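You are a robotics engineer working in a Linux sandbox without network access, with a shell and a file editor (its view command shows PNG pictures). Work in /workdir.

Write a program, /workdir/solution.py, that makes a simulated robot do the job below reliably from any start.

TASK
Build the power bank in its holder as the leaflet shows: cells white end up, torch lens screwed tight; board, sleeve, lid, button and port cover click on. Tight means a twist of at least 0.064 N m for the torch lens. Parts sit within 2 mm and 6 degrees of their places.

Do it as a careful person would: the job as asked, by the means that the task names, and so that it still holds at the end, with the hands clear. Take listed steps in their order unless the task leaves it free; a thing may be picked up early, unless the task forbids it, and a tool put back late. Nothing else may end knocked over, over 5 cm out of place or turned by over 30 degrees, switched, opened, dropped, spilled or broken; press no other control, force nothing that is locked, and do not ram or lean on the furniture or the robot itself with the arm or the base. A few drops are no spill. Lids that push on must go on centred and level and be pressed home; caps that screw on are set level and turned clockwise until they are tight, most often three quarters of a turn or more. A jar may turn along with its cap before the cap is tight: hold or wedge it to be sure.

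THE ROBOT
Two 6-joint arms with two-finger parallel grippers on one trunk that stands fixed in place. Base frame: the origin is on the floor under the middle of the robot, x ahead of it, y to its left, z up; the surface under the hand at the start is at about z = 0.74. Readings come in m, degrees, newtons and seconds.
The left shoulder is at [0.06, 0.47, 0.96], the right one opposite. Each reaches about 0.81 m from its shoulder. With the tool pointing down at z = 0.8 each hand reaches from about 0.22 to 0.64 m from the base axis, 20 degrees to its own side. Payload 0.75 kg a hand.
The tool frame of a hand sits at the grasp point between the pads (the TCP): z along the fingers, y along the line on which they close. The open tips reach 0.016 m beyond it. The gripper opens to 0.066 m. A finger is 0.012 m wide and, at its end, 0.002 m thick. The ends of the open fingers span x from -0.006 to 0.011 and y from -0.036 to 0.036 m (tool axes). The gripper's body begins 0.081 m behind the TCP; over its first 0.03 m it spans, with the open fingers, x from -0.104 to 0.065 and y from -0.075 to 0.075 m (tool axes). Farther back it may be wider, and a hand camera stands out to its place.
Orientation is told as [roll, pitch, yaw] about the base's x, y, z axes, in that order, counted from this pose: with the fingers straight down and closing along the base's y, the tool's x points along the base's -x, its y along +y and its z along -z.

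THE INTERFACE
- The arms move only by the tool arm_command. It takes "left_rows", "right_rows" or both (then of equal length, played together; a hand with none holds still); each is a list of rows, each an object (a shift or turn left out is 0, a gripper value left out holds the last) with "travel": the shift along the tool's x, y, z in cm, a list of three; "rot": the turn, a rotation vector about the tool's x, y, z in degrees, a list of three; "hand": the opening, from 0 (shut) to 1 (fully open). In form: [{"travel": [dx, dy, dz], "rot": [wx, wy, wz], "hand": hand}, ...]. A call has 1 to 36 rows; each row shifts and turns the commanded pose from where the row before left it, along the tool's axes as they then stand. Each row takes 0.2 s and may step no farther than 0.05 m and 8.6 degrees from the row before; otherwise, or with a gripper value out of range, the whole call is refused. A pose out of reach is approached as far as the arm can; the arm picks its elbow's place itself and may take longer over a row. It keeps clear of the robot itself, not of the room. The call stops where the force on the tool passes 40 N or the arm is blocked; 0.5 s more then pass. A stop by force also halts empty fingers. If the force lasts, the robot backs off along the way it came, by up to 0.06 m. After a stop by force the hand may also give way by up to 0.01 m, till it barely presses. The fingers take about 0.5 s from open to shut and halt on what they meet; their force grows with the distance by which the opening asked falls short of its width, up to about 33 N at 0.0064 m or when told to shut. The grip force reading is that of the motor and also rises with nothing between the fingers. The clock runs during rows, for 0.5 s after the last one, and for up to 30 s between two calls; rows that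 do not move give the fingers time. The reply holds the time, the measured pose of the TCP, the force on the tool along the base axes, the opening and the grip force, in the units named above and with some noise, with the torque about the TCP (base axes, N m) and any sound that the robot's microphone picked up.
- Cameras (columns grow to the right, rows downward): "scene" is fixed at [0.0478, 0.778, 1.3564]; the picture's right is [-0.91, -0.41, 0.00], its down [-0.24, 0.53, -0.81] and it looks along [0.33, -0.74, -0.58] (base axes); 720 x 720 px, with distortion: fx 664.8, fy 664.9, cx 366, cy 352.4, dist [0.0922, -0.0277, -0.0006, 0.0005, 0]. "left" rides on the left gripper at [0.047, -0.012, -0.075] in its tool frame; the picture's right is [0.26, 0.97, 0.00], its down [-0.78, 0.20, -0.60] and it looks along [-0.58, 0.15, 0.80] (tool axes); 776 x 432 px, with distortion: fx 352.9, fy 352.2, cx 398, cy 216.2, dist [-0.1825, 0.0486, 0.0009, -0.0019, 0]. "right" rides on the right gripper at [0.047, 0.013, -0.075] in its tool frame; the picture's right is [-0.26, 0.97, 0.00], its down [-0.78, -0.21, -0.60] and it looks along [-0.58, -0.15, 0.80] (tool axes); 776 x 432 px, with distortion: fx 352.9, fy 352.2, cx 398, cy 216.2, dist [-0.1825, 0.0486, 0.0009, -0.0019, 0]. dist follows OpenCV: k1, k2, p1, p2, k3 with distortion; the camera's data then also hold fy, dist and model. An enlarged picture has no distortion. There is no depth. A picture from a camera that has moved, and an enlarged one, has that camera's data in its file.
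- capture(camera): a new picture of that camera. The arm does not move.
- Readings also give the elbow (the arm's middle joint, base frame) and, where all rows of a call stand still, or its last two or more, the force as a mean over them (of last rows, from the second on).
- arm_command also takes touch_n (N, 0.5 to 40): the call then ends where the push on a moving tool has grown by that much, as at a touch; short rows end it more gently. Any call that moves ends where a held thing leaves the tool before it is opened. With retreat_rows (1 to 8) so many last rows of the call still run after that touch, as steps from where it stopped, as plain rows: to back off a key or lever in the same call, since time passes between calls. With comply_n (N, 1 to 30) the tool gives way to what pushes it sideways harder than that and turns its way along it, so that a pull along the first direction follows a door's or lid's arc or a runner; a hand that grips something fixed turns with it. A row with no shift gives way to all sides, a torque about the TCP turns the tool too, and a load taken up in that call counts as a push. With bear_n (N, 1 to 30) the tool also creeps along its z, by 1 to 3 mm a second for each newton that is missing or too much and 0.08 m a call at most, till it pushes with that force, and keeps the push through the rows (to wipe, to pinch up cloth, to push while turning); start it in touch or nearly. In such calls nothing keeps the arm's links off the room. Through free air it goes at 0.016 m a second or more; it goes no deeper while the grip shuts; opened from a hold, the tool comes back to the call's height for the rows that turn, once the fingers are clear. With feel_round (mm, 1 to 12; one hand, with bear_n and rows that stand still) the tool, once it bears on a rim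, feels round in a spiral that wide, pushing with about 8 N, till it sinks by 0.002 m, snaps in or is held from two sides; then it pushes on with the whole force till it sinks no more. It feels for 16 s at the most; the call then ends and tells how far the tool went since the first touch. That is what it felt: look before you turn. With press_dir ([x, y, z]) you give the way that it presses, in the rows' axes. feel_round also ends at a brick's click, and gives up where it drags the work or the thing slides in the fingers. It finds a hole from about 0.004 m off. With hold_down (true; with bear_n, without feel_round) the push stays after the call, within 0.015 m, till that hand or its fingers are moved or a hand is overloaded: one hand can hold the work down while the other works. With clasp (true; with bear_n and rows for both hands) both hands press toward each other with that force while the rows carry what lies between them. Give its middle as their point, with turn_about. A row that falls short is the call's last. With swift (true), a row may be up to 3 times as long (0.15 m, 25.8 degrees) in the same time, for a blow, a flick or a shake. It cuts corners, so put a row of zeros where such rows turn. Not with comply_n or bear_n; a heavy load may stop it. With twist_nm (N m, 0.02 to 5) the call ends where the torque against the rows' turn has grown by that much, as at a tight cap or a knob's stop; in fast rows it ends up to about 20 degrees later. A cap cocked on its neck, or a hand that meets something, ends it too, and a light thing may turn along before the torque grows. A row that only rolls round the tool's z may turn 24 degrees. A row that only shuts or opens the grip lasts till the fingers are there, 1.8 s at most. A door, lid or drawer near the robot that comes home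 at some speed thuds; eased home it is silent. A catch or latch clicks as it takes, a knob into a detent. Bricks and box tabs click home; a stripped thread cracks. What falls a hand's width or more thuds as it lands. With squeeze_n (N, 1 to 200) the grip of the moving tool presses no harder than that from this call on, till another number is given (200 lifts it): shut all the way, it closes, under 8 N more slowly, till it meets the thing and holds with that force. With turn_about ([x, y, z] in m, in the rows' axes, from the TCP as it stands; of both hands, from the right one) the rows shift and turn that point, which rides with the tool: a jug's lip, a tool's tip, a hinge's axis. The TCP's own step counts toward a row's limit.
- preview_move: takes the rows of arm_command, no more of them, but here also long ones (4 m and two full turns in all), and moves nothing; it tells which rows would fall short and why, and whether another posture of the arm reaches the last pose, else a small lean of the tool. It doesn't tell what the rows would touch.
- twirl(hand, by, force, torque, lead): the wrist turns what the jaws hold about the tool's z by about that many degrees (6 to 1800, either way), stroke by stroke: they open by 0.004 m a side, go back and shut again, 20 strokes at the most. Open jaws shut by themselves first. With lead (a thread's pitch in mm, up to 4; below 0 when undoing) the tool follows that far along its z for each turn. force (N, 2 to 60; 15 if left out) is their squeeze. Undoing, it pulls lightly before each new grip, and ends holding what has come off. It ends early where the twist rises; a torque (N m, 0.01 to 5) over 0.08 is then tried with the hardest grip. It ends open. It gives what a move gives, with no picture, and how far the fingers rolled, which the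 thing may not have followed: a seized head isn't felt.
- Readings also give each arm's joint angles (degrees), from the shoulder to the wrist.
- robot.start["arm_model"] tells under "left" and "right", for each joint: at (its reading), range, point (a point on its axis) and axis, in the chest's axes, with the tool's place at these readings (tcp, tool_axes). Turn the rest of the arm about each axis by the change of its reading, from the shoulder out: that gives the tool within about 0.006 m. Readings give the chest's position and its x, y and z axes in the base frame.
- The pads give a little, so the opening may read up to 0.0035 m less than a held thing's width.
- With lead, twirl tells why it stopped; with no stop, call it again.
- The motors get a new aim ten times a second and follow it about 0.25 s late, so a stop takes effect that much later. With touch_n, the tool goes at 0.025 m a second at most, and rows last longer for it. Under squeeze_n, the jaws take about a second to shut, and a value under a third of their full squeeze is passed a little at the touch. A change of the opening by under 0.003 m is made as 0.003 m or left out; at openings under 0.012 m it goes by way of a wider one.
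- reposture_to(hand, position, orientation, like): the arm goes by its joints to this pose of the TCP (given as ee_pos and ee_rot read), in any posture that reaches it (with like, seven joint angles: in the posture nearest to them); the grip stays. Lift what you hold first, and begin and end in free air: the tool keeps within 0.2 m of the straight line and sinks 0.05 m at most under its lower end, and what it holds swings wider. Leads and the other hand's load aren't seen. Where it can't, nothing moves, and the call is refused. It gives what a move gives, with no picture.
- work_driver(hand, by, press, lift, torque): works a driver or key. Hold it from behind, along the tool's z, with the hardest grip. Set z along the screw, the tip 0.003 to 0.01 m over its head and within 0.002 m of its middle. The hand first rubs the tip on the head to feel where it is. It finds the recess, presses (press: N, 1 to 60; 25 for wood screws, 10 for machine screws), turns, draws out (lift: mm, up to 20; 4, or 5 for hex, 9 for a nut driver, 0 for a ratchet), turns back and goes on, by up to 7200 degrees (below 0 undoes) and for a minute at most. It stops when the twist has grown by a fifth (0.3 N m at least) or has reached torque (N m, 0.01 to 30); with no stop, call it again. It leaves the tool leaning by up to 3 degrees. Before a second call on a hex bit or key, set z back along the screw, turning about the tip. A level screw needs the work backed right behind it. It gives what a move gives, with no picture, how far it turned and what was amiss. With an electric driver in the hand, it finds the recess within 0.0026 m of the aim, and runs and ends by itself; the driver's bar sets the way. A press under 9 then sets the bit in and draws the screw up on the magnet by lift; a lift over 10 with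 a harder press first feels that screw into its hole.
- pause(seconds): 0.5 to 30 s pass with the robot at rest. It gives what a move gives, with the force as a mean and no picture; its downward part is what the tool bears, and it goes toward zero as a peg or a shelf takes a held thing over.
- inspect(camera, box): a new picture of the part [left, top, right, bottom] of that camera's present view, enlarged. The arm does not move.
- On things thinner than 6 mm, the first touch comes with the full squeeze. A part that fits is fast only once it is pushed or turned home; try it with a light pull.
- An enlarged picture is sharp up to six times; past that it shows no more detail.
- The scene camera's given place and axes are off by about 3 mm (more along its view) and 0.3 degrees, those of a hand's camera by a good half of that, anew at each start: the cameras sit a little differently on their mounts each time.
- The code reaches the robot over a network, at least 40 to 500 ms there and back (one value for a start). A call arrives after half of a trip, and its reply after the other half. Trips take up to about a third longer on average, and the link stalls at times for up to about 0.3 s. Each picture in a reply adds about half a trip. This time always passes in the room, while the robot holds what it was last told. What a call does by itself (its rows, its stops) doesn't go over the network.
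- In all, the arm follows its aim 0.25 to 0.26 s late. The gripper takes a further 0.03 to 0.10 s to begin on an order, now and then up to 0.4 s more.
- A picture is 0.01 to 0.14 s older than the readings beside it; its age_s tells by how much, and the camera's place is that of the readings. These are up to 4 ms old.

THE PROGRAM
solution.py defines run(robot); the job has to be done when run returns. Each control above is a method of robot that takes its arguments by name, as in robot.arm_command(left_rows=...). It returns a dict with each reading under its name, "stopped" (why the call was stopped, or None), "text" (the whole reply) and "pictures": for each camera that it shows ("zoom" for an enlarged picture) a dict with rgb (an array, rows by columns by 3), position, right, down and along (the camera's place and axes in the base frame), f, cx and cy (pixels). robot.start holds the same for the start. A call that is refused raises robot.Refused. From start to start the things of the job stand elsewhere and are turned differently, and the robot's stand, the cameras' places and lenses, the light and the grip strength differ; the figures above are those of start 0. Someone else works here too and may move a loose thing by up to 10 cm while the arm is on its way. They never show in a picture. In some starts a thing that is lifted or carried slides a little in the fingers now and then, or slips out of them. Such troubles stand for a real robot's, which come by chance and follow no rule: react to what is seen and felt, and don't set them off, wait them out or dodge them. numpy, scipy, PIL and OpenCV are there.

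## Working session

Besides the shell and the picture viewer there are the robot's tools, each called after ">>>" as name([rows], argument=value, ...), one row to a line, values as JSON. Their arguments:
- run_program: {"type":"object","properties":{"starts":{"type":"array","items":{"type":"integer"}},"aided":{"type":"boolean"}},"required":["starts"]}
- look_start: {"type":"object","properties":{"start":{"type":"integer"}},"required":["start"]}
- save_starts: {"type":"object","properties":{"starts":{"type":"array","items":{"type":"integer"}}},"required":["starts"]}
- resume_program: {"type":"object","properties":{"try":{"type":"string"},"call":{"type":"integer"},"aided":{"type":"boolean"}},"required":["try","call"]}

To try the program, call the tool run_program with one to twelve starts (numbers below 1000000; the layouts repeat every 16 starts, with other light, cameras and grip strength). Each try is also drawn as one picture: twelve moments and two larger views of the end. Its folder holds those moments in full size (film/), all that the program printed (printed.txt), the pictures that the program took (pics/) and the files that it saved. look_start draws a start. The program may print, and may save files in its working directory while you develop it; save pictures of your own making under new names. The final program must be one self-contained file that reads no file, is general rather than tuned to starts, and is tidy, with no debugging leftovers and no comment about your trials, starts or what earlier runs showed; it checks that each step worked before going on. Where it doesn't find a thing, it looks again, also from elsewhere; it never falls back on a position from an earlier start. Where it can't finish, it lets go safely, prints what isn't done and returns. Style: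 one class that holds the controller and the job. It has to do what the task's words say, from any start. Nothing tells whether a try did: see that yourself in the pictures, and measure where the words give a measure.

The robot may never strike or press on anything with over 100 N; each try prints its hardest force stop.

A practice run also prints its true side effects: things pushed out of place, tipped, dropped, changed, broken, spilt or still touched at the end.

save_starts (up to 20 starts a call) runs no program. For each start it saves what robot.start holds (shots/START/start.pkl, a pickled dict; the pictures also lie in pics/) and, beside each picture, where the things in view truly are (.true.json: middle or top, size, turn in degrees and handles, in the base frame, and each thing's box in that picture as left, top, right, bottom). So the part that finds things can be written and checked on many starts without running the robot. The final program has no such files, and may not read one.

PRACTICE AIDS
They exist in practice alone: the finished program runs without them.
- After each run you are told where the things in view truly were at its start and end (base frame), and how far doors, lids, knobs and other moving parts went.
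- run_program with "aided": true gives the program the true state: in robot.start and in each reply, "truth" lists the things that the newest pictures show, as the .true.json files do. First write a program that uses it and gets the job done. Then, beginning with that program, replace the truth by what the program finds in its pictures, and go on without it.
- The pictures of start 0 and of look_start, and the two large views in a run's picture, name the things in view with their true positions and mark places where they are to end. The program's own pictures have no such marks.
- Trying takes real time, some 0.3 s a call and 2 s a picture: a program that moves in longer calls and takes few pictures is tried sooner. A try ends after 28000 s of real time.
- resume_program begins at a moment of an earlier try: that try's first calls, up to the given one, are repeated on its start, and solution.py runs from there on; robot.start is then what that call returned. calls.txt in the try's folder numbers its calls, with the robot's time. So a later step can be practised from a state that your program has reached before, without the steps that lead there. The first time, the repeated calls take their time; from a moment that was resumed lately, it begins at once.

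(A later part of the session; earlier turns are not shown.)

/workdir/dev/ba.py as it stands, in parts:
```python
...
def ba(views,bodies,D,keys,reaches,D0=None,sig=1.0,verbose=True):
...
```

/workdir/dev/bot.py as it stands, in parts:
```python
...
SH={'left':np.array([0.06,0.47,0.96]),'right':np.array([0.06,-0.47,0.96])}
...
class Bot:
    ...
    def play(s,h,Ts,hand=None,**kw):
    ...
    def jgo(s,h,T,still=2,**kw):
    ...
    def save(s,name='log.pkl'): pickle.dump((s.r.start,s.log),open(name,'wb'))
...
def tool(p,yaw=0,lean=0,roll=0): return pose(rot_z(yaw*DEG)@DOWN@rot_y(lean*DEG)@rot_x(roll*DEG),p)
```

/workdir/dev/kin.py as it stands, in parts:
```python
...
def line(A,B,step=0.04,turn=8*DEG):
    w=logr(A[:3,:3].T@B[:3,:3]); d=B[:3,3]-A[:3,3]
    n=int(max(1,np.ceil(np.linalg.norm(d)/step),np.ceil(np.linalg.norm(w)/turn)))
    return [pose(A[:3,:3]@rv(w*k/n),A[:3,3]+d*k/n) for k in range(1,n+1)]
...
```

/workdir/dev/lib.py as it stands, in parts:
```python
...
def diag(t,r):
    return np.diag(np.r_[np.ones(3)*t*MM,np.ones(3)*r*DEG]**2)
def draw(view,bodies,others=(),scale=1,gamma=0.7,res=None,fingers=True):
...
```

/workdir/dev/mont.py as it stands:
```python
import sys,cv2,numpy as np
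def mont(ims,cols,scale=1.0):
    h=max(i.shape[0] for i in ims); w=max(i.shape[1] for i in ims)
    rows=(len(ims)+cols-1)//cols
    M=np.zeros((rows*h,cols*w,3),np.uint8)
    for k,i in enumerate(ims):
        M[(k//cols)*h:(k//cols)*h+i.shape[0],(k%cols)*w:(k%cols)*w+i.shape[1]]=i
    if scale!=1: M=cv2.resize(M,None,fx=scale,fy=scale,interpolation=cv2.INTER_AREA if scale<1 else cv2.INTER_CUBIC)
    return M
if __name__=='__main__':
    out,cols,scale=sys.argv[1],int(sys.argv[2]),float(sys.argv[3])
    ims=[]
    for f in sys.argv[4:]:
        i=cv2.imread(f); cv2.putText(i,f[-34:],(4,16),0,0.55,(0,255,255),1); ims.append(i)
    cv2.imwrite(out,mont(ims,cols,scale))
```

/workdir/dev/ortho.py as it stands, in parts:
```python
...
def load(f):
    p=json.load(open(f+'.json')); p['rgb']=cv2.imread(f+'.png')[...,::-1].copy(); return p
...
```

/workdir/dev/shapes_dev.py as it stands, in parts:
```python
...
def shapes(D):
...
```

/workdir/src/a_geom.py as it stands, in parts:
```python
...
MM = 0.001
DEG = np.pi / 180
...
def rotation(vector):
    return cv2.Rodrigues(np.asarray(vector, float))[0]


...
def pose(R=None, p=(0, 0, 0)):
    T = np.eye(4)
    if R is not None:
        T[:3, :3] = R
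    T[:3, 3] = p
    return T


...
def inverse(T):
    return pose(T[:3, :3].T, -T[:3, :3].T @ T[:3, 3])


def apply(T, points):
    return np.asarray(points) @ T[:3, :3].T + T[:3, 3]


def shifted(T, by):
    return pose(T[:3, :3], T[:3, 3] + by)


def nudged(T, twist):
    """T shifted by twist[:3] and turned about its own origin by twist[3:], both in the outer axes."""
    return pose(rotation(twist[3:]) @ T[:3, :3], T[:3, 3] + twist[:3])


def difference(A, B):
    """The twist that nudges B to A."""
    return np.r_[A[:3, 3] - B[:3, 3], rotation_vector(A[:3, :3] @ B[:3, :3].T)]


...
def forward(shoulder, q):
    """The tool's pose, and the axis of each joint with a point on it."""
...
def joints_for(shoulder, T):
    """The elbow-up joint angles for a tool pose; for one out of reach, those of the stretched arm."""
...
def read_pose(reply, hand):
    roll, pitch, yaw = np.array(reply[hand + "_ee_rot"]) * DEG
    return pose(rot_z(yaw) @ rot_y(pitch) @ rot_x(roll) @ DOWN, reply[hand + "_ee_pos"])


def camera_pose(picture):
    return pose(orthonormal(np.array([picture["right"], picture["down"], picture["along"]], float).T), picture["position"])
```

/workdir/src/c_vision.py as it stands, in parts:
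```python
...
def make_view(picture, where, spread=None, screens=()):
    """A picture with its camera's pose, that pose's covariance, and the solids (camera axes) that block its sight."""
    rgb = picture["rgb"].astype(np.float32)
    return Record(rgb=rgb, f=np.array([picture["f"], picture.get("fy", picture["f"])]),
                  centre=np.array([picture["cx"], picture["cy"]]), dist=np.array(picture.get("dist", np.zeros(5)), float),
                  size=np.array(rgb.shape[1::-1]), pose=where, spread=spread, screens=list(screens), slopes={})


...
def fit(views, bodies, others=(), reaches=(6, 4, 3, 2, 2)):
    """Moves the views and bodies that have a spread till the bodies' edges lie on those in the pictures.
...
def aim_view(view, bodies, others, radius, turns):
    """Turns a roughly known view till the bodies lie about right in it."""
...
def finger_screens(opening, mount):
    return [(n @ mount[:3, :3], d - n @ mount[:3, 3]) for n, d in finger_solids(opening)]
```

>>> run_program(starts=[1,9], aided=true)

```text
start 1: the program ran to its end; ended at 200 s after 319 calls; force stops 0; side effects: none; picture: runs/008_start1/film.png
truly, at the start (base frame, m): blue contact plate middle [0.401, -0.06, 0.752], turned -94.0 degrees; deep cell frame middle [0.407, 0.142, 0.752], turned -98.0 degrees; round cell middle [0.557, 0.377, 0.776], turned -90.0 degrees; round cell middle [0.557, 0.341, 0.776], turned -90.0 degrees; round cell middle [0.557, 0.305, 0.776], turned -90.0 degrees; round cell middle [0.557, 0.269, 0.776], turned -90.0 degrees; round cell middle [0.588, 0.192, 0.772], turned 165.0 degrees; round cell middle [0.419, 0.412, 0.772], turned 161.0 degrees; round cell middle [0.458, 0.241, 0.772], turned -157.0 degrees;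 round cell middle [0.519, 0.305, 0.776], turned -90.0 degrees; round cell middle [0.519, 0.269, 0.776], turned -90.0 degrees; round cell middle [0.519, 0.233, 0.776], turned -90.0 degrees; shallow cell frame middle [0.442, -0.353, 0.746], turned 15.0 degrees; red contact plate middle [0.489, -0.066, 0.756], turned -94.0 degrees; charger board middle [0.709, -0.255, 0.747], turned 106.0 degrees; power bank sleeve middle [0.576, -0.25, 0.781], turned -75.0 degrees
truly, at the end (base frame, m): blue contact plate middle [0.401, -0.06, 0.752], turned -94.0 degrees; deep cell frame middle [0.407, 0.142, 0.752], turned -98.0 degrees; round cell middle [0.557, 0.377, 0.776], turned -90.0 degrees; round cell middle [0.557, 0.341, 0.776], turned -90.0 degrees; round cell middle [0.557, 0.305, 0.776], turned -90.0 degrees; round cell middle [0.557, 0.269, 0.776], turned -90.0 degrees; round cell middle [0.588, 0.192, 0.772], turned 165.0 degrees; round cell middle [0.419, 0.412, 0.772], turned 161.0 degrees; round cell middle [0.458, 0.241, 0.772], turned -157.0 degrees; round cell middle [0.519, 0.305, 0.776], turned -90.0 degrees; round cell middle [0.519, 0.269, 0.776], turned -90.0 degrees; round cell middle [0.519, 0.233, 0.776], turned -90.0 degrees; shallow cell frame middle [0.442, -0.353, 0.746], turned 15.0 degrees; red contact plate middle [0.489, -0.066, 0.756], turned -94.0 degrees; charger board middle [0.709, -0.255, 0.747], turned 106.0 degrees; power bank sleeve middle [0.576, -0.25, 0.781], turned -75.0 degrees

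start 9: the program ran to its end; ended at 189 s after 163 calls; force stops 0; side effects: none; picture: runs/008_start9/film.png
truly, at the start (base frame, m): blue contact plate middle [0.35, -0.075, 0.752], turned -90.0 degrees; deep cell frame middle [0.299, 0.122, 0.752], turned -91.0 degrees; round cell middle [0.502, 0.377, 0.776], turned -91.0 degrees; round cell middle [0.501, 0.341, 0.776], turned -91.0 degrees; round cell middle [0.5, 0.305, 0.776], turned -91.0 degrees; round cell middle [0.55, 0.268, 0.772], turned 168.0 degrees; round cell middle [0.557, 0.089, 0.772], turned 131.0 degrees; round cell middle [0.327, 0.446, 0.772], turned -178.0 degrees; round cell middle [0.384, 0.224, 0.772], turned -102.0 degrees; round cell middle [0.462, 0.306, 0.776], turned -91.0 degrees; round cell middle [0.462, 0.27, 0.776], turned -91.0 degrees; round cell middle [0.375, 0.103, 0.772], turned -36.0 degrees; shallow cell frame middle [0.42, -0.243, 0.746], turned 161.0 degrees; red contact plate middle [0.438, -0.075, 0.756], turned -90.0 degrees; charger board middle [0.556, -0.192, 0.747], turned 20.0 degrees; power bank sleeve middle [0.64, -0.272, 0.781], turned -178.0 degrees
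truly, at the end (base frame, m): blue contact plate middle [0.35, -0.075, 0.752], turned -90.0 degrees; deep cell frame middle [0.299, 0.122, 0.752], turned -91.0 degrees; round cell middle [0.502, 0.377, 0.776], turned -91.0 degrees; round cell middle [0.501, 0.341, 0.776], turned -91.0 degrees; round cell middle [0.5, 0.305, 0.776], turned -91.0 degrees; round cell middle [0.55, 0.268, 0.772], turned 168.0 degrees; round cell middle [0.557, 0.089, 0.772], turned 131.0 degrees; round cell middle [0.327, 0.446, 0.772], turned -178.0 degrees; round cell middle [0.384, 0.224, 0.772], turned -102.0 degrees; round cell middle [0.462, 0.306, 0.776], turned -91.0 degrees; round cell middle [0.462, 0.27, 0.776], turned -91.0 degrees; round cell middle [0.375, 0.103, 0.772], turned -36.0 degrees; shallow cell frame middle [0.42, -0.243, 0.746], turned 161.0 degrees; red contact plate middle [0.438, -0.075, 0.756], turned -90.0 degrees; charger board middle [0.556, -0.192, 0.747], turned 20.0 degrees; power bank sleeve middle [0.64, -0.272, 0.781], turned -178.0 degrees
```

```bash
cd /workdir; python3 -c "import matplotlib; print(matplotlib.__version__)"; cat > dev/t5.py <<'E'
exec(open('/workdir/dev/ba.py').read())
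_,_,D=pickle.load(open('dev/v/t3.pkl','rb')); S=shapes(D)
st,log=pickle.load(open('runs/008_start1/log.pkl','rb'))
_,bodies,_=pickle.load(open('dev/v/t3.pkl','rb'))
for b in bodies: b.spread=None
h='left'; M=inverse(read_pose(st,h))@camera_pose(st['pictures'][h])
out=[];prev=None
for i,l in enumerate(log):
    if l[0]!='pic': continue
    p=l[3]; v=make_view(p,camera_pose(p),diag(8,3),finger_screens(0.066,M)); nom=v.pose.copy()
    if prev is None: aim_view(v,bodies,[],25,np.arange(-4,4.1,1)*DEG)
    else: v.pose=nom@prev
    r=fit([v],bodies,reaches=(6,4,3,2,2)); prev=inverse(nom)@v.pose
    n=sum(r.count.values()); share=sum(r.count[k]*r.share[k] for k in r.count)/max(n,1)
    out.append((p['tag'],log[i-1][2],l[4],nom,v.pose.copy(),n,share))
    if i<4: cv2.imwrite('dev/v/a.png',draw(v,bodies,scale=2))
pickle.dump((M,out),open('dev/v/t5.pkl','wb'))
E
time python3 dev/t5.py; cat > dev/t6.py <<'E'
exec(open('/workdir/dev/lib.py').read())
M,out=pickle.load(open('dev/v/t5.pkl','rb')); sh=SH['left']
q0=joints_for(sh,out[0][1])
for tag,C,r,nom,true,n,share in out:
    qc=joints_for(sh,C); qr=joints_for(sh,nom@inverse(M)); qt=joints_for(sh,true@inverse(M))
    print(tag,((qc-qr)/DEG).round(2),((qt-qr)/DEG).round(2),r['left_mean force'],r['left_torque'])
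E
python3 dev/t6.py | head -80
```

```text
('init',) [-0.03  0.62 -0.39  0.09 -0.49  0.07] [-0.13  1.26 -1.61  1.31  1.26  1.18] [-2.86, 2.34, 0.21] [0.08, 0.04, 0.02]Traceback (most recent call last):
  File "<string>", line 1, in <module>
    import matplotlib; print(matplotlib.__version__)
    ^^^^^^^^^^^^^^^^^
ModuleNotFoundError: No module named 'matplotlib'

real	0m25.619s
user	0m25.250s
sys	0m0.556s
Traceback (most recent call last):
  File "/workdir/dev/t6.py", line 6, in <module>
    print(tag,((qc-qr)/DEG).round(2),((qt-qr)/DEG).round(2),r['left_mean force'],r['left_torque'])
                                                            ~^^^^^^^^^^^^^^^^^^^
KeyError: 'left_mean force'
```

```bash
cd /workdir; sed -i "s/r\['left_mean force'\]/r['left_ft_force']/" dev/t6.py; cat > dev/plot.py <<'E'
import cv2,numpy as np
COL=[(200,0,0),(0,140,0),(0,0,220),(0,140,200),(180,0,180),(120,120,0),(0,0,0)]
def plot(series,title='',w=400,h=280,line=True):
    im=np.full((h,w,3),255,np.uint8)
    X=np.concatenate([np.asarray(s[0],float) for s in series]);Y=np.concatenate([np.asarray(s[1],float) for s in series])
    x0,x1,y0,y1=X.min(),X.max()+1e-9,Y.min(),Y.max()+1e-9
    f=lambda x,y:(int(45+(x-x0)/(x1-x0)*(w-55)),int(h-20-(y-y0)/(y1-y0)*(h-45)))
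    for t in np.linspace(0,1,5):
        y=y0+t*(y1-y0);x=x0+t*(x1-x0)
        cv2.line(im,f(x0,y),f(x1,y),(225,)*3);cv2.putText(im,'%.2f'%y,(1,f(x0,y)[1]+4),0,0.38,(0,0,0))
        cv2.line(im,f(x,y0),f(x,y1),(225,)*3);cv2.putText(im,'%.2f'%x,(f(x,y0)[0]-18,h-5),0,0.38,(0,0,0))
    for k,s in enumerate(series):
        P=[f(x,y) for x,y in zip(s[0],s[1])]
        for p in P: cv2.circle(im,p,2,COL[k%7],-1)
        if line: cv2.polylines(im,[np.array(P)],False,COL[k%7],1,cv2.LINE_AA)
    cv2.putText(im,title,(50,14),0,0.45,(0,0,0)); return im
E
cat > dev/t6.py <<'E'
exec(open('/workdir/dev/lib.py').read())
from plot import plot
M,out=pickle.load(open('dev/v/t5.pkl','rb')); sh=SH['left']
q0=joints_for(sh,out[0][1]); ims=[];ims2=[]
for j in range(6):
    R=[(joints_for(sh,C),joints_for(sh,nom@inverse(M)),joints_for(sh,true@inverse(M)),r,difference(true@inverse(M),nom@inverse(M))) for tag,C,r,nom,true,n,share in out if tag[0]==j]
    qc,qr,qt=[np.array([(x[k]-q0)/DEG for x in R]) for k in range(3)]
    ims.append(plot([(qc[:,j],qr[:,j]),(qc[:,j],qt[:,j]-(qt-qr)[:,j].mean())],'joint %d: cmd vs read(blue), true(green)'%j))
    d=np.array([x[4] for x in R]); d=(d-d.mean(0))*np.r_[[1000]*3,[10/DEG]*3]
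    ims2.append(plot([(np.arange(len(d)),d[:,k]) for k in range(6)],'true-read mm / 0.1deg'))
cv2.imwrite('dev/v/a.png',mont(ims[:3]+ims2[:3]+ims[3:]+ims2[3:],3))
print(q0/DEG)
E
python3 dev/t6.py
```

```text
[-42.02   37.807  69.806   0.     72.386 -42.02 ]
```

View /workdir/dev/v/a.png

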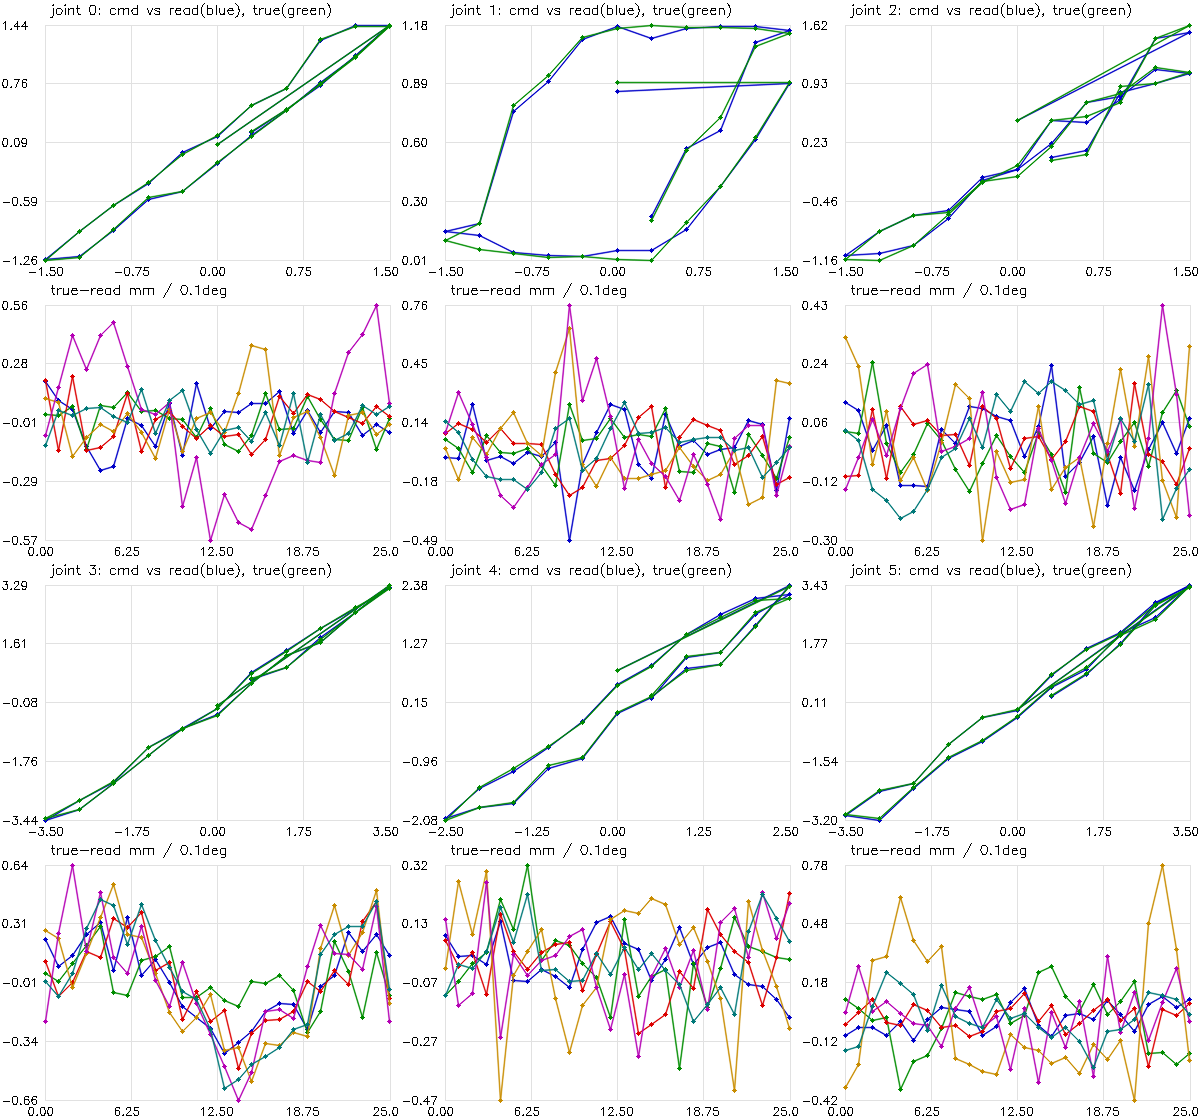

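```bash
cd /workdir; head -c 1500 runs/008_start9/calls.txt; cat > dev/t6.py <<'E'
exec(open('/workdir/dev/lib.py').read())
sh=SH['left']
st,log=pickle.load(open('runs/008_start9/log.pkl','rb'))
L=[l for l in log if l[0]=='move' and l[1]=='left']
C0=L[0][2];q0=joints_for(sh,C0); print(q0/DEG,C0[:3,3])
for k,l in enumerate(L[1:]):
    if not(k<20 or 130<=k<150 or k>=156): continue
    T=read_pose(l[3],'left'); qr=joints_for(sh,T); qc=joints_for(sh,l[2])
    print(k,((qc-q0)/DEG).round(1).max() if (qc-q0).sum()>0 else ((qc-q0)/DEG).round(1).min(),((qr-qc)/DEG).round(2),(l[2][:3,3]*1000).round(1),(T[:3,3]*1000).round(1),l[3]['left_ee_rot'])
E
python3 dev/t6.py
```

```text
1 4.8 s arm_command
2 8.9 s arm_command
3 9.0 s capture
4 10.1 s arm_command
5 11.2 s arm_command
6 12.2 s arm_command
7 13.2 s arm_command
8 14.3 s arm_command
9 15.3 s arm_command
10 16.3 s arm_command
11 17.4 s arm_command
12 18.4 s arm_command
13 19.4 s arm_command
14 20.4 s arm_command
15 21.5 s arm_command
16 22.5 s arm_command
17 23.5 s arm_command
18 24.6 s arm_command
19 25.6 s arm_command
20 26.6 s arm_command
21 27.7 s arm_command
22 28.7 s arm_command
23 29.7 s arm_command
24 30.8 s arm_command
25 31.8 s arm_command
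26 32.8 s arm_command
27 33.9 s arm_command
28 34.9 s arm_command
29 35.9 s arm_command
30 37.0 s arm_command
31 38.0 s arm_command
32 39.0 s arm_command
33 40.1 s arm_command
34 41.1 s arm_command
35 42.1 s arm_command
36 43.1 s arm_command
37 44.2 s arm_command
38 45.2 s arm_command
39 46.2 s arm_command
40 47.3 s arm_command
41 48.3 s arm_command
42 49.3 s arm_command
43 50.4 s arm_command
44 51.4 s arm_command
45 52.4 s arm_command
46 53.5 s arm_command
47 54.5 s arm_command
48 55.5 s arm_command
49 56.6 s arm_command
50 57.6 s arm_command
51 58.6 s arm_command
52 59.7 s arm_command
53 60.7 s arm_command
54 61.8 s arm_command
55 62.8 s arm_command
56 63.8 s arm_command
57 64.8 s arm_command
58 65.9 s arm_command
59 66.9 s arm_command
60 67.9 s arm_command
61 69.0 s arm_command
62 70.0 s arm_command
63 71.0 s arm_command
64 72.1 s arm_command
65 73.1 s arm_command
66 74.1 s arm_command
67 75.2 s arm_command
68 76.2 s arm_command
69 77.2 s arm_comman[-46.832  31.889  80.346   0.     67.765 -46.832] [0.393 0.115 0.87 ]
0 0.3 [-0.12 -0.15 -0.83 -0.37  0.76  0.32] [394.9 116.7 870. ] [394.7 113.7 875.3] [-0.4, 0.1, 0.0]
1 0.6 [-0.28 -0.1  -0.73 -0.22  0.61  0.1 ] [396.7 118.5 870. ] [395.8 114.9 874.4] [-0.3, 0.0, 0.3]
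2 0.9 [-0.18 -0.02 -0.53 -0.22  0.18  0.1 ] [398.5 120.3 870. ] [398.5 117.1 872.7] [-0.4, -0.1, 0.7]
3 1.2 [-0.06 -0.07 -0.39 -0.3   0.31  0.15] [400.4 122.1 870. ] [400.1 120.2 872.5] [-0.3, 0.1, 1.1]
4 1.5 [-0.07 -0.07 -0.3  -0.3   0.09  0.24] [402.2 123.8 870. ] [402.1 121.7 872.1] [-0.4, 0.0, 1.3]
5 1.2 [ 0.02 -0.06 -0.3  -0.14  0.08 -0.13] [400.4 122.1 870. ] [401.2 120.8 872. ] [-0.3, -0.1, 1.4]
6 0.9 [ 0.19 -0.06 -0.29 -0.23  0.27  0.08] [398.5 120.3 870. ] [399.7 120.4 871.9] [-0.2, 0.1, 1.1]
7 0.6 [ 0.03 -0.05 -0.32 -0.23  0.29  0.01] [396.7 118.5 870. ] [396.9 117.6 872. ] [-0.2, 0.1, 0.7]
8 0.3 [-0.04 -0.01 -0.3  -0.15  0.17 -0.09] [394.9 116.7 870. ] [395.  115.4 871.6] [-0.2, 0.0, 0.4]
9 -0.0 [-0.02 -0.03 -0.28 -0.15  0.16 -0.07] [393. 115. 870.] [393.2 113.8 871.6] [-0.2, 0.0, 0.1]
10 -0.3 [ 0.04 -0.01 -0.32 -0.22  0.1  -0.08] [391.1 113.3 870. ] [391.8 112.  871.6] [-0.3, 0.0, -0.1]
11 -0.6 [ 0.18  0.03 -0.27 -0.22  0.01 -0.03] [389.3 111.5 870. ] [390.8 111.1 871. ] [-0.3, 0.0, -0.3]
12 -0.9 [ 0.16  0.02 -0.14 -0.15 -0.03 -0.08] [387.4 109.8 870. ] [388.6 109.8 870.5] [-0.2, 0.0, -0.6]
13 -1.2 [ 0.18 -0.03 -0.02 -0.22 -0.18 -0.04] [385.5 108.1 870. ] [386.6 108.1 870.3] [-0.3, 0.0, -0.9]
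14 -1.5 [ 0.09 -0.02 -0.04 -0.15 -0.08 -0.15] [383.6 106.4 870. ] [384.2 106.2 870.4] [-0.2, 0.0, -1.2]
15 -1.2 [-0.2  -0.03 -0.01 -0.15 -0.11 -0.04] [385.5 108.1 870. ] [384.2 106.3 870.3] [-0.2, 0.0, -1.3]
16 -0.9 [-0.17 -0.05  0.01 -0.15 -0.1   0.08] [387.4 109.8 870. ] [386.2 108.2 870.4] [-0.2, 0.0, -1.1]
17 -0.6 [-0.24 -0.02  0.01 -0.15 -0.14  0.12] [389.3 111.5 870. ] [387.7 109.5 870.1] [-0.2, 0.0, -0.9]
18 -0.3 [-0.17  0.01 -0.03 -0.15 -0.12  0.08] [391.1 113.3 870. ] [390.1 111.5 870.1] [-0.2, 0.0, -0.5]
19 -0.0 [-0.16 -0.02 -0.08 -0.15 -0.05  0.1 ] [393. 115. 870.] [392.1 113.3 870.5] [-0.2, 0.0, -0.2]
130 0.7 [ 0.12  0.5  -0.79 -0.31  0.85  0.24] [393. 115. 870.] [393.4 114.6 869.6] [0.2, 0.6, -0.7]
131 1.4 [ 0.1   0.53 -0.84 -0.31  0.88  0.02] [393. 115. 870.] [393.4 114.4 869.6] [0.2, 0.6, -1.2]
132 2.1 [ 0.14  0.59 -0.94 -0.45  0.93  0.31] [393. 115. 870.] [393.5 114.1 869.6] [0.1, 0.7, -2.1]
133 2.8 [ 0.12  0.57 -0.89 -0.3   0.61  0.23] [393. 115. 870.] [394.3 113.7 869.5] [0.0, 0.4, -2.8]
134 3.5 [ 0.12  0.53 -0.85 -0.29  0.75 -0.07] [393. 115. 870.] [393.9 114.2 869.6] [0.1, 0.5, -3.2]
135 2.8 [ 0.13  0.59 -0.97 -0.37  0.88  0.46] [393. 115. 870.] [393.8 114.  869.7] [0.1, 0.6, -3.0]
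136 2.1 [ 0.14  0.57 -0.93 -0.45  0.79  0.51] [393. 115. 870.] [393.8 113.8 869.7] [0.0, 0.6, -2.3]
137 1.4 [ 0.16  0.55 -0.89 -0.53  0.69  0.65] [393. 115. 870.] [393.8 113.6 869.6] [-0.1, 0.6, -1.7]
138 0.7 [ 0.13  0.54 -0.87 -0.46  0.74  0.5 ] [393. 115. 870.] [393.6 113.8 869.6] [0.0, 0.6, -0.9]
139 -0.0 [ 0.15  0.51 -0.87 -0.39  0.56  0.2 ] [393. 115. 870.] [394.4 113.6 869.9] [-0.1, 0.4, 0.1]
140 -0.7 [ 0.13  0.53 -0.93 -0.32  0.81  0.55] [393. 115. 870.] [394. 114. 870.] [0.1, 0.5, 0.4]
141 -1.4 [ 0.14  0.51 -0.89 -0.4   0.72  0.59] [393. 115. 870.] [394.  113.8 870. ] [0.0, 0.5, 1.1]
142 -2.1 [ 0.13  0.49 -0.86 -0.4   0.7   0.38] [393. 115. 870.] [393.9 113.8 870. ] [0.0, 0.5, 2.0]
143 -2.8 [ 0.12  0.52 -0.76 -0.41  0.57  0.57] [393. 115. 870.] [393.7 113.8 869.3] [0.0, 0.5, 2.5]
144 -3.5 [ 0.15  0.52 -0.72 -0.51  0.73  0.53] [393. 115. 870.] [393.1 114.3 869.1] [0.1, 0.7, 3.3]
145 -2.8 [ 0.12  0.52 -0.75 -0.32  0.34 -0.06] [393. 115. 870.] [394.4 113.5 869.2] [-0.1, 0.3, 3.1]
146 -2.1 [ 0.12  0.56 -0.82 -0.32  0.52  0.14] [393. 115. 870.] [394.2 113.7 869.2] [0.0, 0.4, 2.2]
147 -1.4 [ 0.12  0.5  -0.74 -0.32  0.5  -0.26] [393. 115. 870.] [394.  113.9 869.3] [0.0, 0.4, 1.9]
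148 -0.7 [ 0.14  0.52 -0.79 -0.33  0.68 -0.03] [393. 115. 870.] [393.9 114.3 869.4] [0.1, 0.5, 1.0]
149 -0.0 [ 0.13  0.55 -0.85 -0.32  0.71  0.34] [393. 115. 870.] [393.9 114.1 869.4] [0.1, 0.5, -0.1]
156 0.0 [ 0.23  0.52 -0.9  -0.31  0.79  0.55] [393. 115. 870.] [394.6 114.7 869.9] [0.1, 0.5, -0.2]
157 0.0 [ 0.26  0.52 -0.92 -0.39  0.74  0.61] [393. 115. 870.] [394.8 114.5 870. ] [0.0, 0.5, -0.2]
158 0.0 [ 0.25  0.55 -0.99 -0.39  0.78  0.5 ] [393. 115. 870.] [394.9 114.3 870.1] [0.0, 0.5, -0.1]
159 0.0 [ 0.26  0.57 -1.05 -0.39  0.82  0.5 ] [393. 115. 870.] [395.  114.2 870.2] [0.0, 0.5, -0.1]
```

```bash
cd /workdir; cat > dev/t6.py <<'E'
exec(open('/workdir/dev/lib.py').read())
from plot import plot
sh=SH['left']; ims=[]
for s in (1,9):
    st,log=pickle.load(open('runs/008_start%d/log.pkl'%s,'rb'))
    L=[l for l in log if l[0]=='move' and l[1]=='left']
    E=np.array([(joints_for(sh,read_pose(l[3],'left'))-joints_for(sh,l[2]))/DEG for l in L]); x=np.arange(len(E))
    P=np.array([difference(read_pose(l[3],'left'),l[2])*np.r_[[1000]*3,[1/DEG]*3] for l in L])
    ims.append([plot([(x,E[:,k]) for k in range(3)],'q0 blue q1 green q2 red',800,300),plot([(x,E[:,k]) for k in range(3,6)],'q3 q4 q5',800,300),plot([(x,P[:,k]) for k in range(3)],'xyz',800,300),plot([(x,P[:,k]) for k in range(3,6)],'rot',800,300)])
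cv2.imwrite('dev/v/a.png',mont([i for p in zip(*ims) for i in p],2))
E
python3 dev/t6.py
```

```text
(no output)
```

View /workdir/dev/v/a.png

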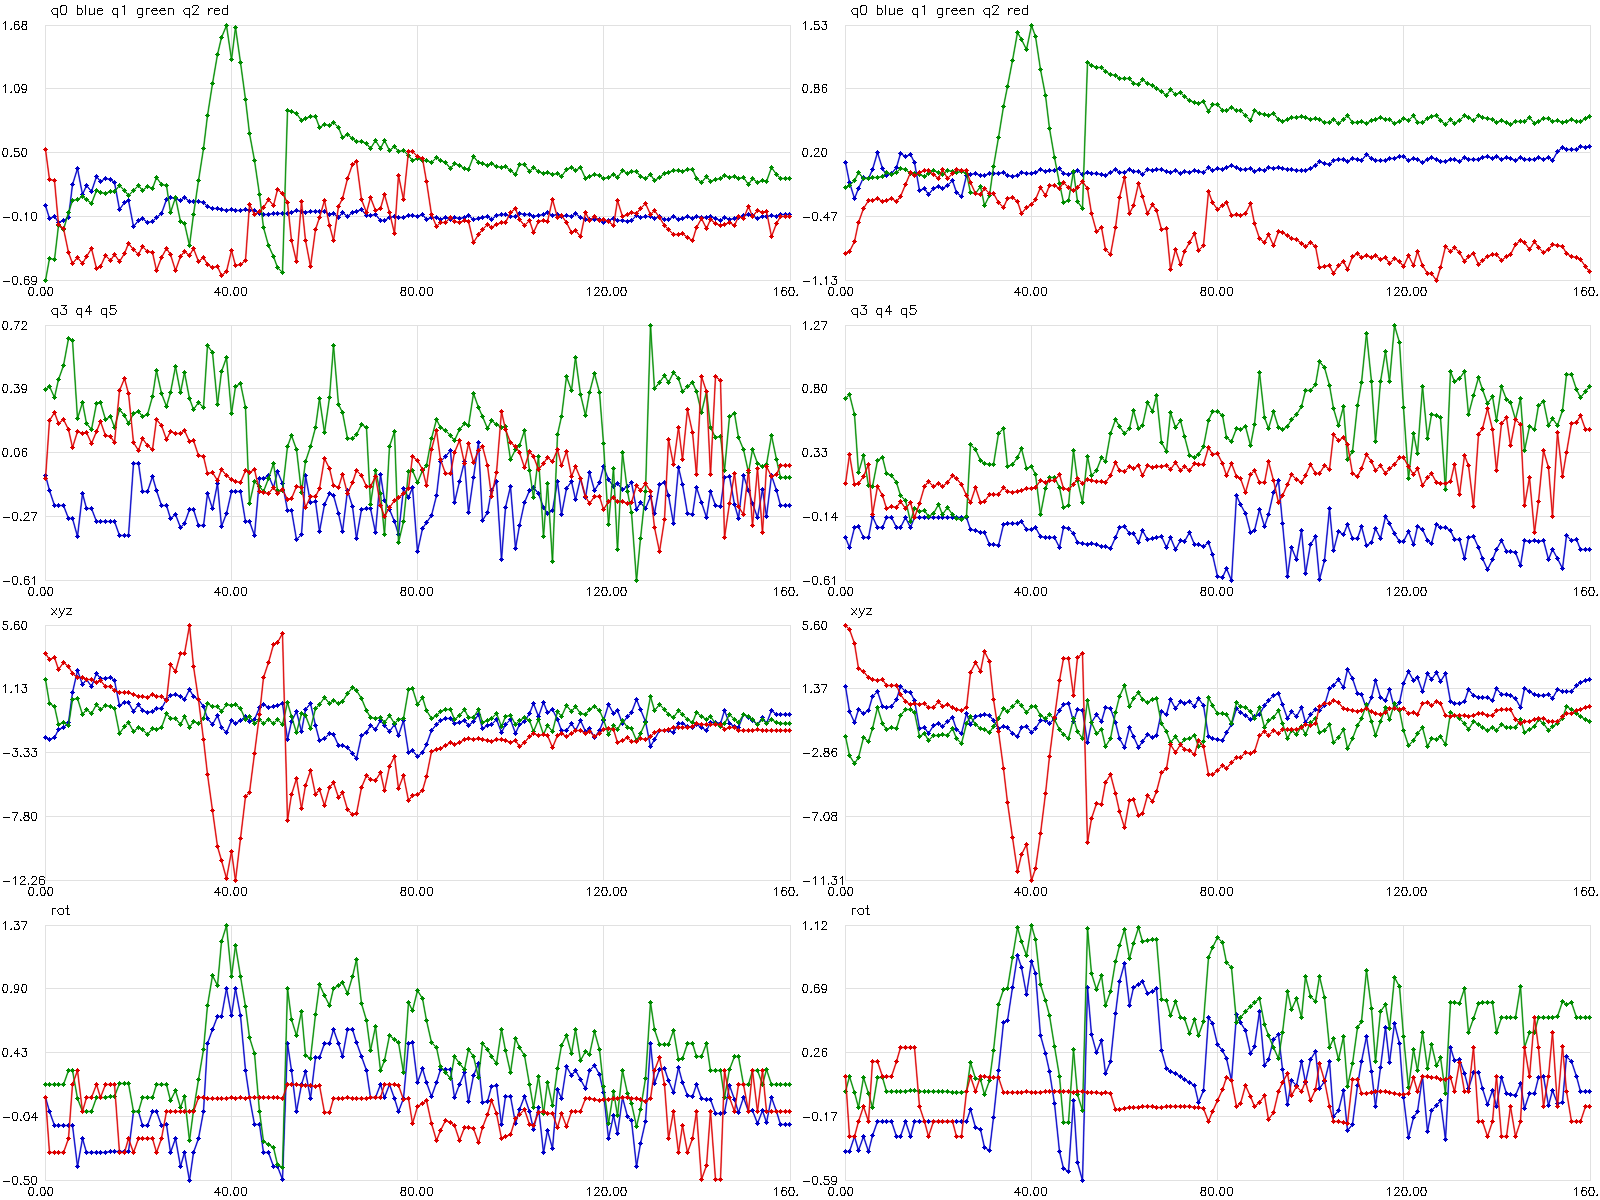

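```bash
cd /workdir; cat > dev/e5.py <<'E'
def run(robot):
    b=Bot(robot); h='left'
    T=tool([0.42,0.12,0.87],0); b.jgo(h,T,still=10); q0=joints_for(SH[h],T)
    def go(q,n=1,tag=None):
        b.play(h,[forward(SH[h],q)[0]]*n); b.log[-1]+=(tag,)
    for j,st in ((5,0.08),(0,0.03),(4,0.08)):
        for k in list(range(1,21))+list(range(19,-1,-1)):
            q=q0.copy(); q[j]+=k*st*DEG; go(q,1,(j,k*st))
    b.save()
E
cat src/a_geom.py dev/bot.py dev/e5.py > solution.py
```

```text
(no output)
```

>>> run_program(starts=[1], aided=true)

```text
start 1: the program ran to its end; ended at 98 s after 121 calls; force stops 0; side effects: none; picture: runs/009_start1/film.png
truly, at the start (base frame, m): blue contact plate middle [0.401, -0.06, 0.752], turned -94.0 degrees; deep cell frame middle [0.407, 0.142, 0.752], turned -98.0 degrees; round cell middle [0.557, 0.377, 0.776], turned -90.0 degrees; round cell middle [0.557, 0.341, 0.776], turned -90.0 degrees; round cell middle [0.557, 0.305, 0.776], turned -90.0 degrees; round cell middle [0.557, 0.269, 0.776], turned -90.0 degrees; round cell middle [0.588, 0.192, 0.772], turned 165.0 degrees; round cell middle [0.419, 0.412, 0.772], turned 161.0 degrees; round cell middle [0.458, 0.241, 0.772], turned -157.0 degrees; round cell middle [0.519, 0.305, 0.776], turned -90.0 degrees; round cell middle [0.519, 0.269, 0.776], turned -90.0 degrees; round cell middle [0.519, 0.233, 0.776], turned -90.0 degrees; shallow cell frame middle [0.442, -0.353, 0.746], turned 15.0 degrees; red contact plate middle [0.489, -0.066, 0.756], turned -94.0 degrees; charger board middle [0.709, -0.255, 0.747], turned 106.0 degrees; power bank sleeve middle [0.576, -0.25, 0.781], turned -75.0 degrees
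truly, at the end (base frame, m): blue contact plate middle [0.401, -0.06, 0.752], turned -94.0 degrees; deep cell frame middle [0.407, 0.142, 0.752], turned -98.0 degrees; round cell middle [0.557, 0.377, 0.776], turned -90.0 degrees; round cell middle [0.557, 0.341, 0.776], turned -90.0 degrees; round cell middle [0.557, 0.305, 0.776], turned -90.0 degrees; round cell middle [0.557, 0.269, 0.776], turned -90.0 degrees; round cell middle [0.588, 0.192, 0.772], turned 165.0 degrees; round cell middle [0.419, 0.412, 0.772], turned 161.0 degrees; round cell middle [0.458, 0.241, 0.772], turned -157.0 degrees; round cell middle [0.519, 0.305, 0.776], turned -90.0 degrees; round cell middle [0.519, 0.269, 0.776], turned -90.0 degrees; round cell middle [0.519, 0.233, 0.776], turned -90.0 degrees; shallow cell frame middle [0.442, -0.353, 0.746], turned 15.0 degrees; red contact plate middle [0.489, -0.066, 0.756], turned -94.0 degrees; charger board middle [0.709, -0.255, 0.747], turned 106.0 degrees; power bank sleeve middle [0.576, -0.25, 0.781], turned -75.0 degrees
```

```bash
cd /workdir; cat > dev/t6.py <<'E'
exec(open('/workdir/dev/lib.py').read())
from plot import plot
sh=SH['left']; ims=[]
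st,log=pickle.load(open('runs/009_start1/log.pkl','rb'))
L=[l for l in log if len(l)==6]; q0=joints_for(sh,log[0][2])
for j in (5,0,4):
    X=np.array([l[5][1] for l in L if l[5][0]==j]); Q=np.array([(joints_for(sh,read_pose(l[3],'left'))-q0)/DEG for l in L if l[5][0]==j])
    ims+=[plot([(X,Q[:,j])],'joint %d'%j,600,300),plot([(np.arange(len(X)),Q[:,k]-(X if k==j else 0)) for k in range(6)],'all',900,300)]
cv2.imwrite('dev/v/a.png',mont(ims,2))
E
python3 dev/t6.py
```

```text
(no output)
```

View /workdir/dev/v/a.png

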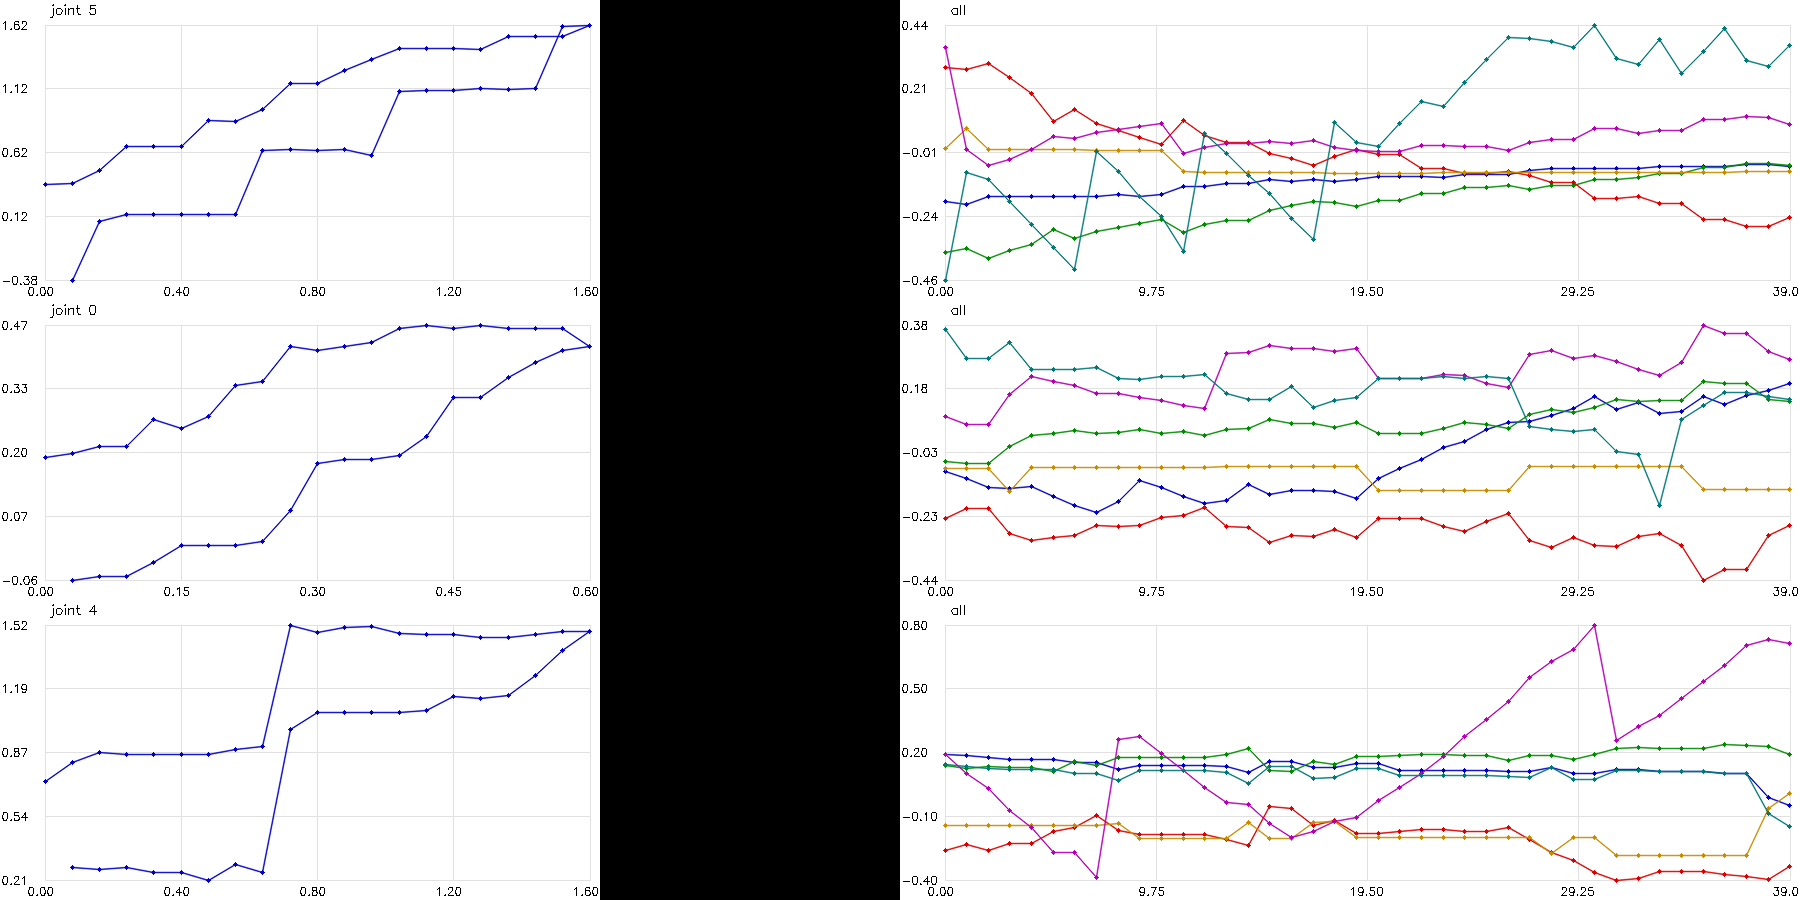

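```bash
cd /workdir; cat > dev/t7.py <<'E'
exec(open('/workdir/dev/ba.py').read())
from scipy.optimize import least_squares
views,bodies,D=pickle.load(open('dev/v/t3.pkl','rb')); S=shapes(D)
for b in bodies: b.spread=None; b.shape=S[b.name]
obs={'left':[],'right':[]}
for v in views:
    if v.h=='scene' or v.f[0]>400: continue
    v.spread=diag(20,5); r=fit([v],bodies,reaches=(2,2)); obs[v.h].append((v.nom@inverse(v.M),v.pose.copy(),r.spread[id(v)],v.M))
st,log=pickle.load(open('runs/006_start1/log.pkl','rb')); M=inverse(read_pose(st,'left'))@camera_pose(st['pictures']['left'])
for l in log:
    if l[0]=='pic' and l[1]=='left' and l[2] is None:
        p=l[3]; v=make_view(p,camera_pose(p),diag(20,5),finger_screens(0.066,M)); nom=v.pose.copy()
        aim_view(v,bodies,[],25,np.arange(-4,4.1,1)*DEG); r=fit([v],bodies,reaches=(8,6,4,3,2,2)); obs['left'].append((nom@inverse(M),v.pose.copy(),r.spread[id(v)],obs['left'][0][3]))
pickle.dump(obs,open('dev/v/t7.pkl','wb'))
E
python3 dev/t7.py; cat > dev/t8.py <<'E'
exec(open('/workdir/dev/lib.py').read())
from scipy.optimize import least_squares
obs=pickle.load(open('dev/v/t7.pkl','rb'))
def load(sh,q):
    T,ax,pt=forward(sh,q); el,wr=pt[2],pt[3]
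    masses=[(0.8,sh+0.7*(el-sh),1),(0.75,(el+wr)/2,2),(1.0,apply(T,(0,0,-0.11)),5)]
    tau=np.zeros(6)
    for m,c,j in masses: tau[:j+1]+=(np.cross(c-pt[:j+1],[0,0,-9.81*m])*ax[:j+1]).sum(1)
    return tau
U=np.r_[[1000]*3,[1/DEG]*3]
for h in obs:
  sh=SH[h]
  for mode in ('off','off+sag','off+sag+base'):
    def model(x,T,M):
        q=joints_for(sh,T); q=q+x[:6]*DEG+(x[12:18]*load(sh,q)*DEG if 'sag' in mode else 0)
        P=forward(sh,q)[0]@M@pose(rotation(x[9:12]*DEG),x[6:9]*MM)
        if 'base' in mode: P=pose(None,sh)@pose(rotation(x[21:24]*DEG),x[18:21]*MM)@pose(None,-sh)@P
        return P
    sig=np.r_[[2]*6,[2]*3,[0.3]*3,[0.5]*6,[3]*3,[0.5]*3]
    def res(x): return np.r_[np.concatenate([np.linalg.solve(np.linalg.cholesky(C+diag(0.3,0.05)),difference(P,model(x,T,M))) for T,P,C,M in obs[h]]),x/sig]
    r=least_squares(res,np.zeros(24),loss='soft_l1',f_scale=2); x=r.x; sd=np.sqrt(np.diag(np.linalg.inv(r.jac.T@r.jac)))
    E=np.array([difference(P,model(x,T,M))*U for T,P,C,M in obs[h]])
    print(h,mode,len(E),'cost',round(r.cost),'med',np.median(np.abs(E),0).round(2),'max',np.abs(E).max(0).round(2)); print('  off',x[:6].round(2),'mount',x[6:12].round(2),'sag',x[12:18].round(2),'base',x[18:].round(2))
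  print('  sd',sd.round(2))
E
python3 dev/t8.py
```

```text
left off 30 cost 307 med [0.77 0.74 0.47 0.06 0.06 0.03] max [2.25 3.07 7.06 1.   0.96 0.18]
  off [-0.25  0.61 -1.02  1.24  1.35  0.98] mount [-0.42 -0.33  4.26 -0.03 -0.01  0.03] sag [0. 0. 0. 0. 0. 0.] base [0. 0. 0. 0. 0. 0.]
left off+sag 30 cost 267 med [0.47 0.71 0.35 0.07 0.06 0.03] max [2.14 2.9  7.37 1.02 1.01 0.18]
  off [-0.26  0.81 -0.19  1.24  1.34  0.98] mount [-0.24 -0.04  3.68 -0.05 -0.02  0.01] sag [-0.   -0.01 -0.25 -0.15  0.13  0.  ] base [0. 0. 0. 0. 0. 0.]
left off+sag+base 30 cost 158 med [0.11 0.19 0.18 0.02 0.03 0.03] max [2.66 2.92 7.82 0.89 0.85 0.11]
  off [-0.3  -0.44  0.03  1.32  1.11  0.9 ] mount [-0.1  -0.68  3.96 -0.1  -0.03  0.01] sag [-0.    0.01 -0.04 -0.1   0.06 -0.  ] base [ 3.42 -2.27 -0.38  0.17  0.36 -0.02]
  sd [0.49 0.15 0.17 0.03 0.08 0.3  0.26 0.33 0.44 0.02 0.18 0.24 0.5  0.01 0.05 0.14 0.14 0.5  0.25 0.25 0.77 0.05 0.07 0.49]
right off 17 cost 105 med [0.51 0.55 0.45 0.07 0.03 0.02] max [1.36 1.67 1.06 0.17 0.11 0.09]
  off [-0.18 -0.71  0.83  1.26 -1.59 -1.78] mount [-0.96 -1.82 -0.4   0.    0.2   0.12] sag [0. 0. 0. 0. 0. 0.] base [0. 0. 0. 0. 0. 0.]
right off+sag 17 cost 93 med [0.4  0.49 0.39 0.05 0.06 0.02] max [1.33 1.58 1.04 0.21 0.19 0.08]
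  off [-0.19 -0.94  0.43  1.25 -1.58 -1.79] mount [-0.83 -2.07  0.11  0.02  0.2   0.12] sag [ 0.    0.01  0.13  0.43 -0.19  0.  ] base [0. 0. 0. 0. 0. 0.]
right off+sag+base 17 cost 13 med [0.12 0.12 0.12 0.02 0.03 0.01] max [0.36 0.69 0.6  0.16 0.09 0.03]
  off [-0.24 -0.55  0.17  1.09 -1.25 -1.78] mount [-0.2  -0.6  -1.75 -0.02  0.16  0.07] sag [ 0.    0.01 -0.05 -0.1  -0.06  0.  ] base [-2.93 -1.26 -1.85  0.06  0.3  -0.01]
  sd [0.49 0.23 0.28 0.04 0.12 0.31 0.3  0.36 0.48 0.02 0.18 0.24 0.5  0.02 0.08 0.18 0.16 0.5  0.35 0.31 1.04 0.05 0.06 0.49]
```

```bash
cd /workdir; cat > dev/e6.py <<'E'
def run(robot):
    b=Bot(robot); h='left'; rng=np.random.default_rng(0); sh=SH[h]
    T0=tool([0.45,0.10,0.90],90,-15); b.jgo(h,T0,still=3)
    def rec(tag,G): b.log[-1]+=(tag,G)
    for trial in range(4):
      for mode in ('direct','lift','joint','dither'):
        G=nudged(T0,np.r_[rng.uniform(-0.02,0.02,3),rng.uniform(-3,3,3)*DEG]); C=G.copy()
        b.play(h,[shifted(G,[0,0,0.03]),shifted(G,[0,0,0.015]),G,G]); rec((mode,trial,0),G)
        for k in range(1,7):
            R=read_pose(b.last,h); C=nudged(C,difference(G,R))
            if mode=='direct': b.play(h,[C])
            elif mode=='lift': b.play(h,[shifted(C,[0,0,0.008]),shifted(C,[0,0,0.008]),shifted(C,[0,0,0.004]),C])
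            elif mode=='joint':
                q=joints_for(sh,C); d=np.array([0.8,-0.8,-1.5,1.5,1.5,1.5])*DEG
                b.play(h,[forward(sh,q+d*f)[0] for f in(1,1,0.5,0)])
            else:
                q=joints_for(sh,C); d=np.array([0.5,-0.5,1.0,1.0,1.0,1.0])*DEG
                b.play(h,[forward(sh,q+d*f)[0] for f in(1,-0.85,0.7,-0.6,0.5,-0.4,0.3,-0.2,0)])
            rec((mode,trial,k),G)
        for k,dz in((7,0.003),(8,0.008)):
            b.play(h,[shifted(C,[0,0,-dz])]); rec((mode,trial,k),shifted(G,[0,0,-dz]))
    b.save()
E
cat src/a_geom.py dev/bot.py dev/e6.py > solution.py
```

```text
(no output)
```

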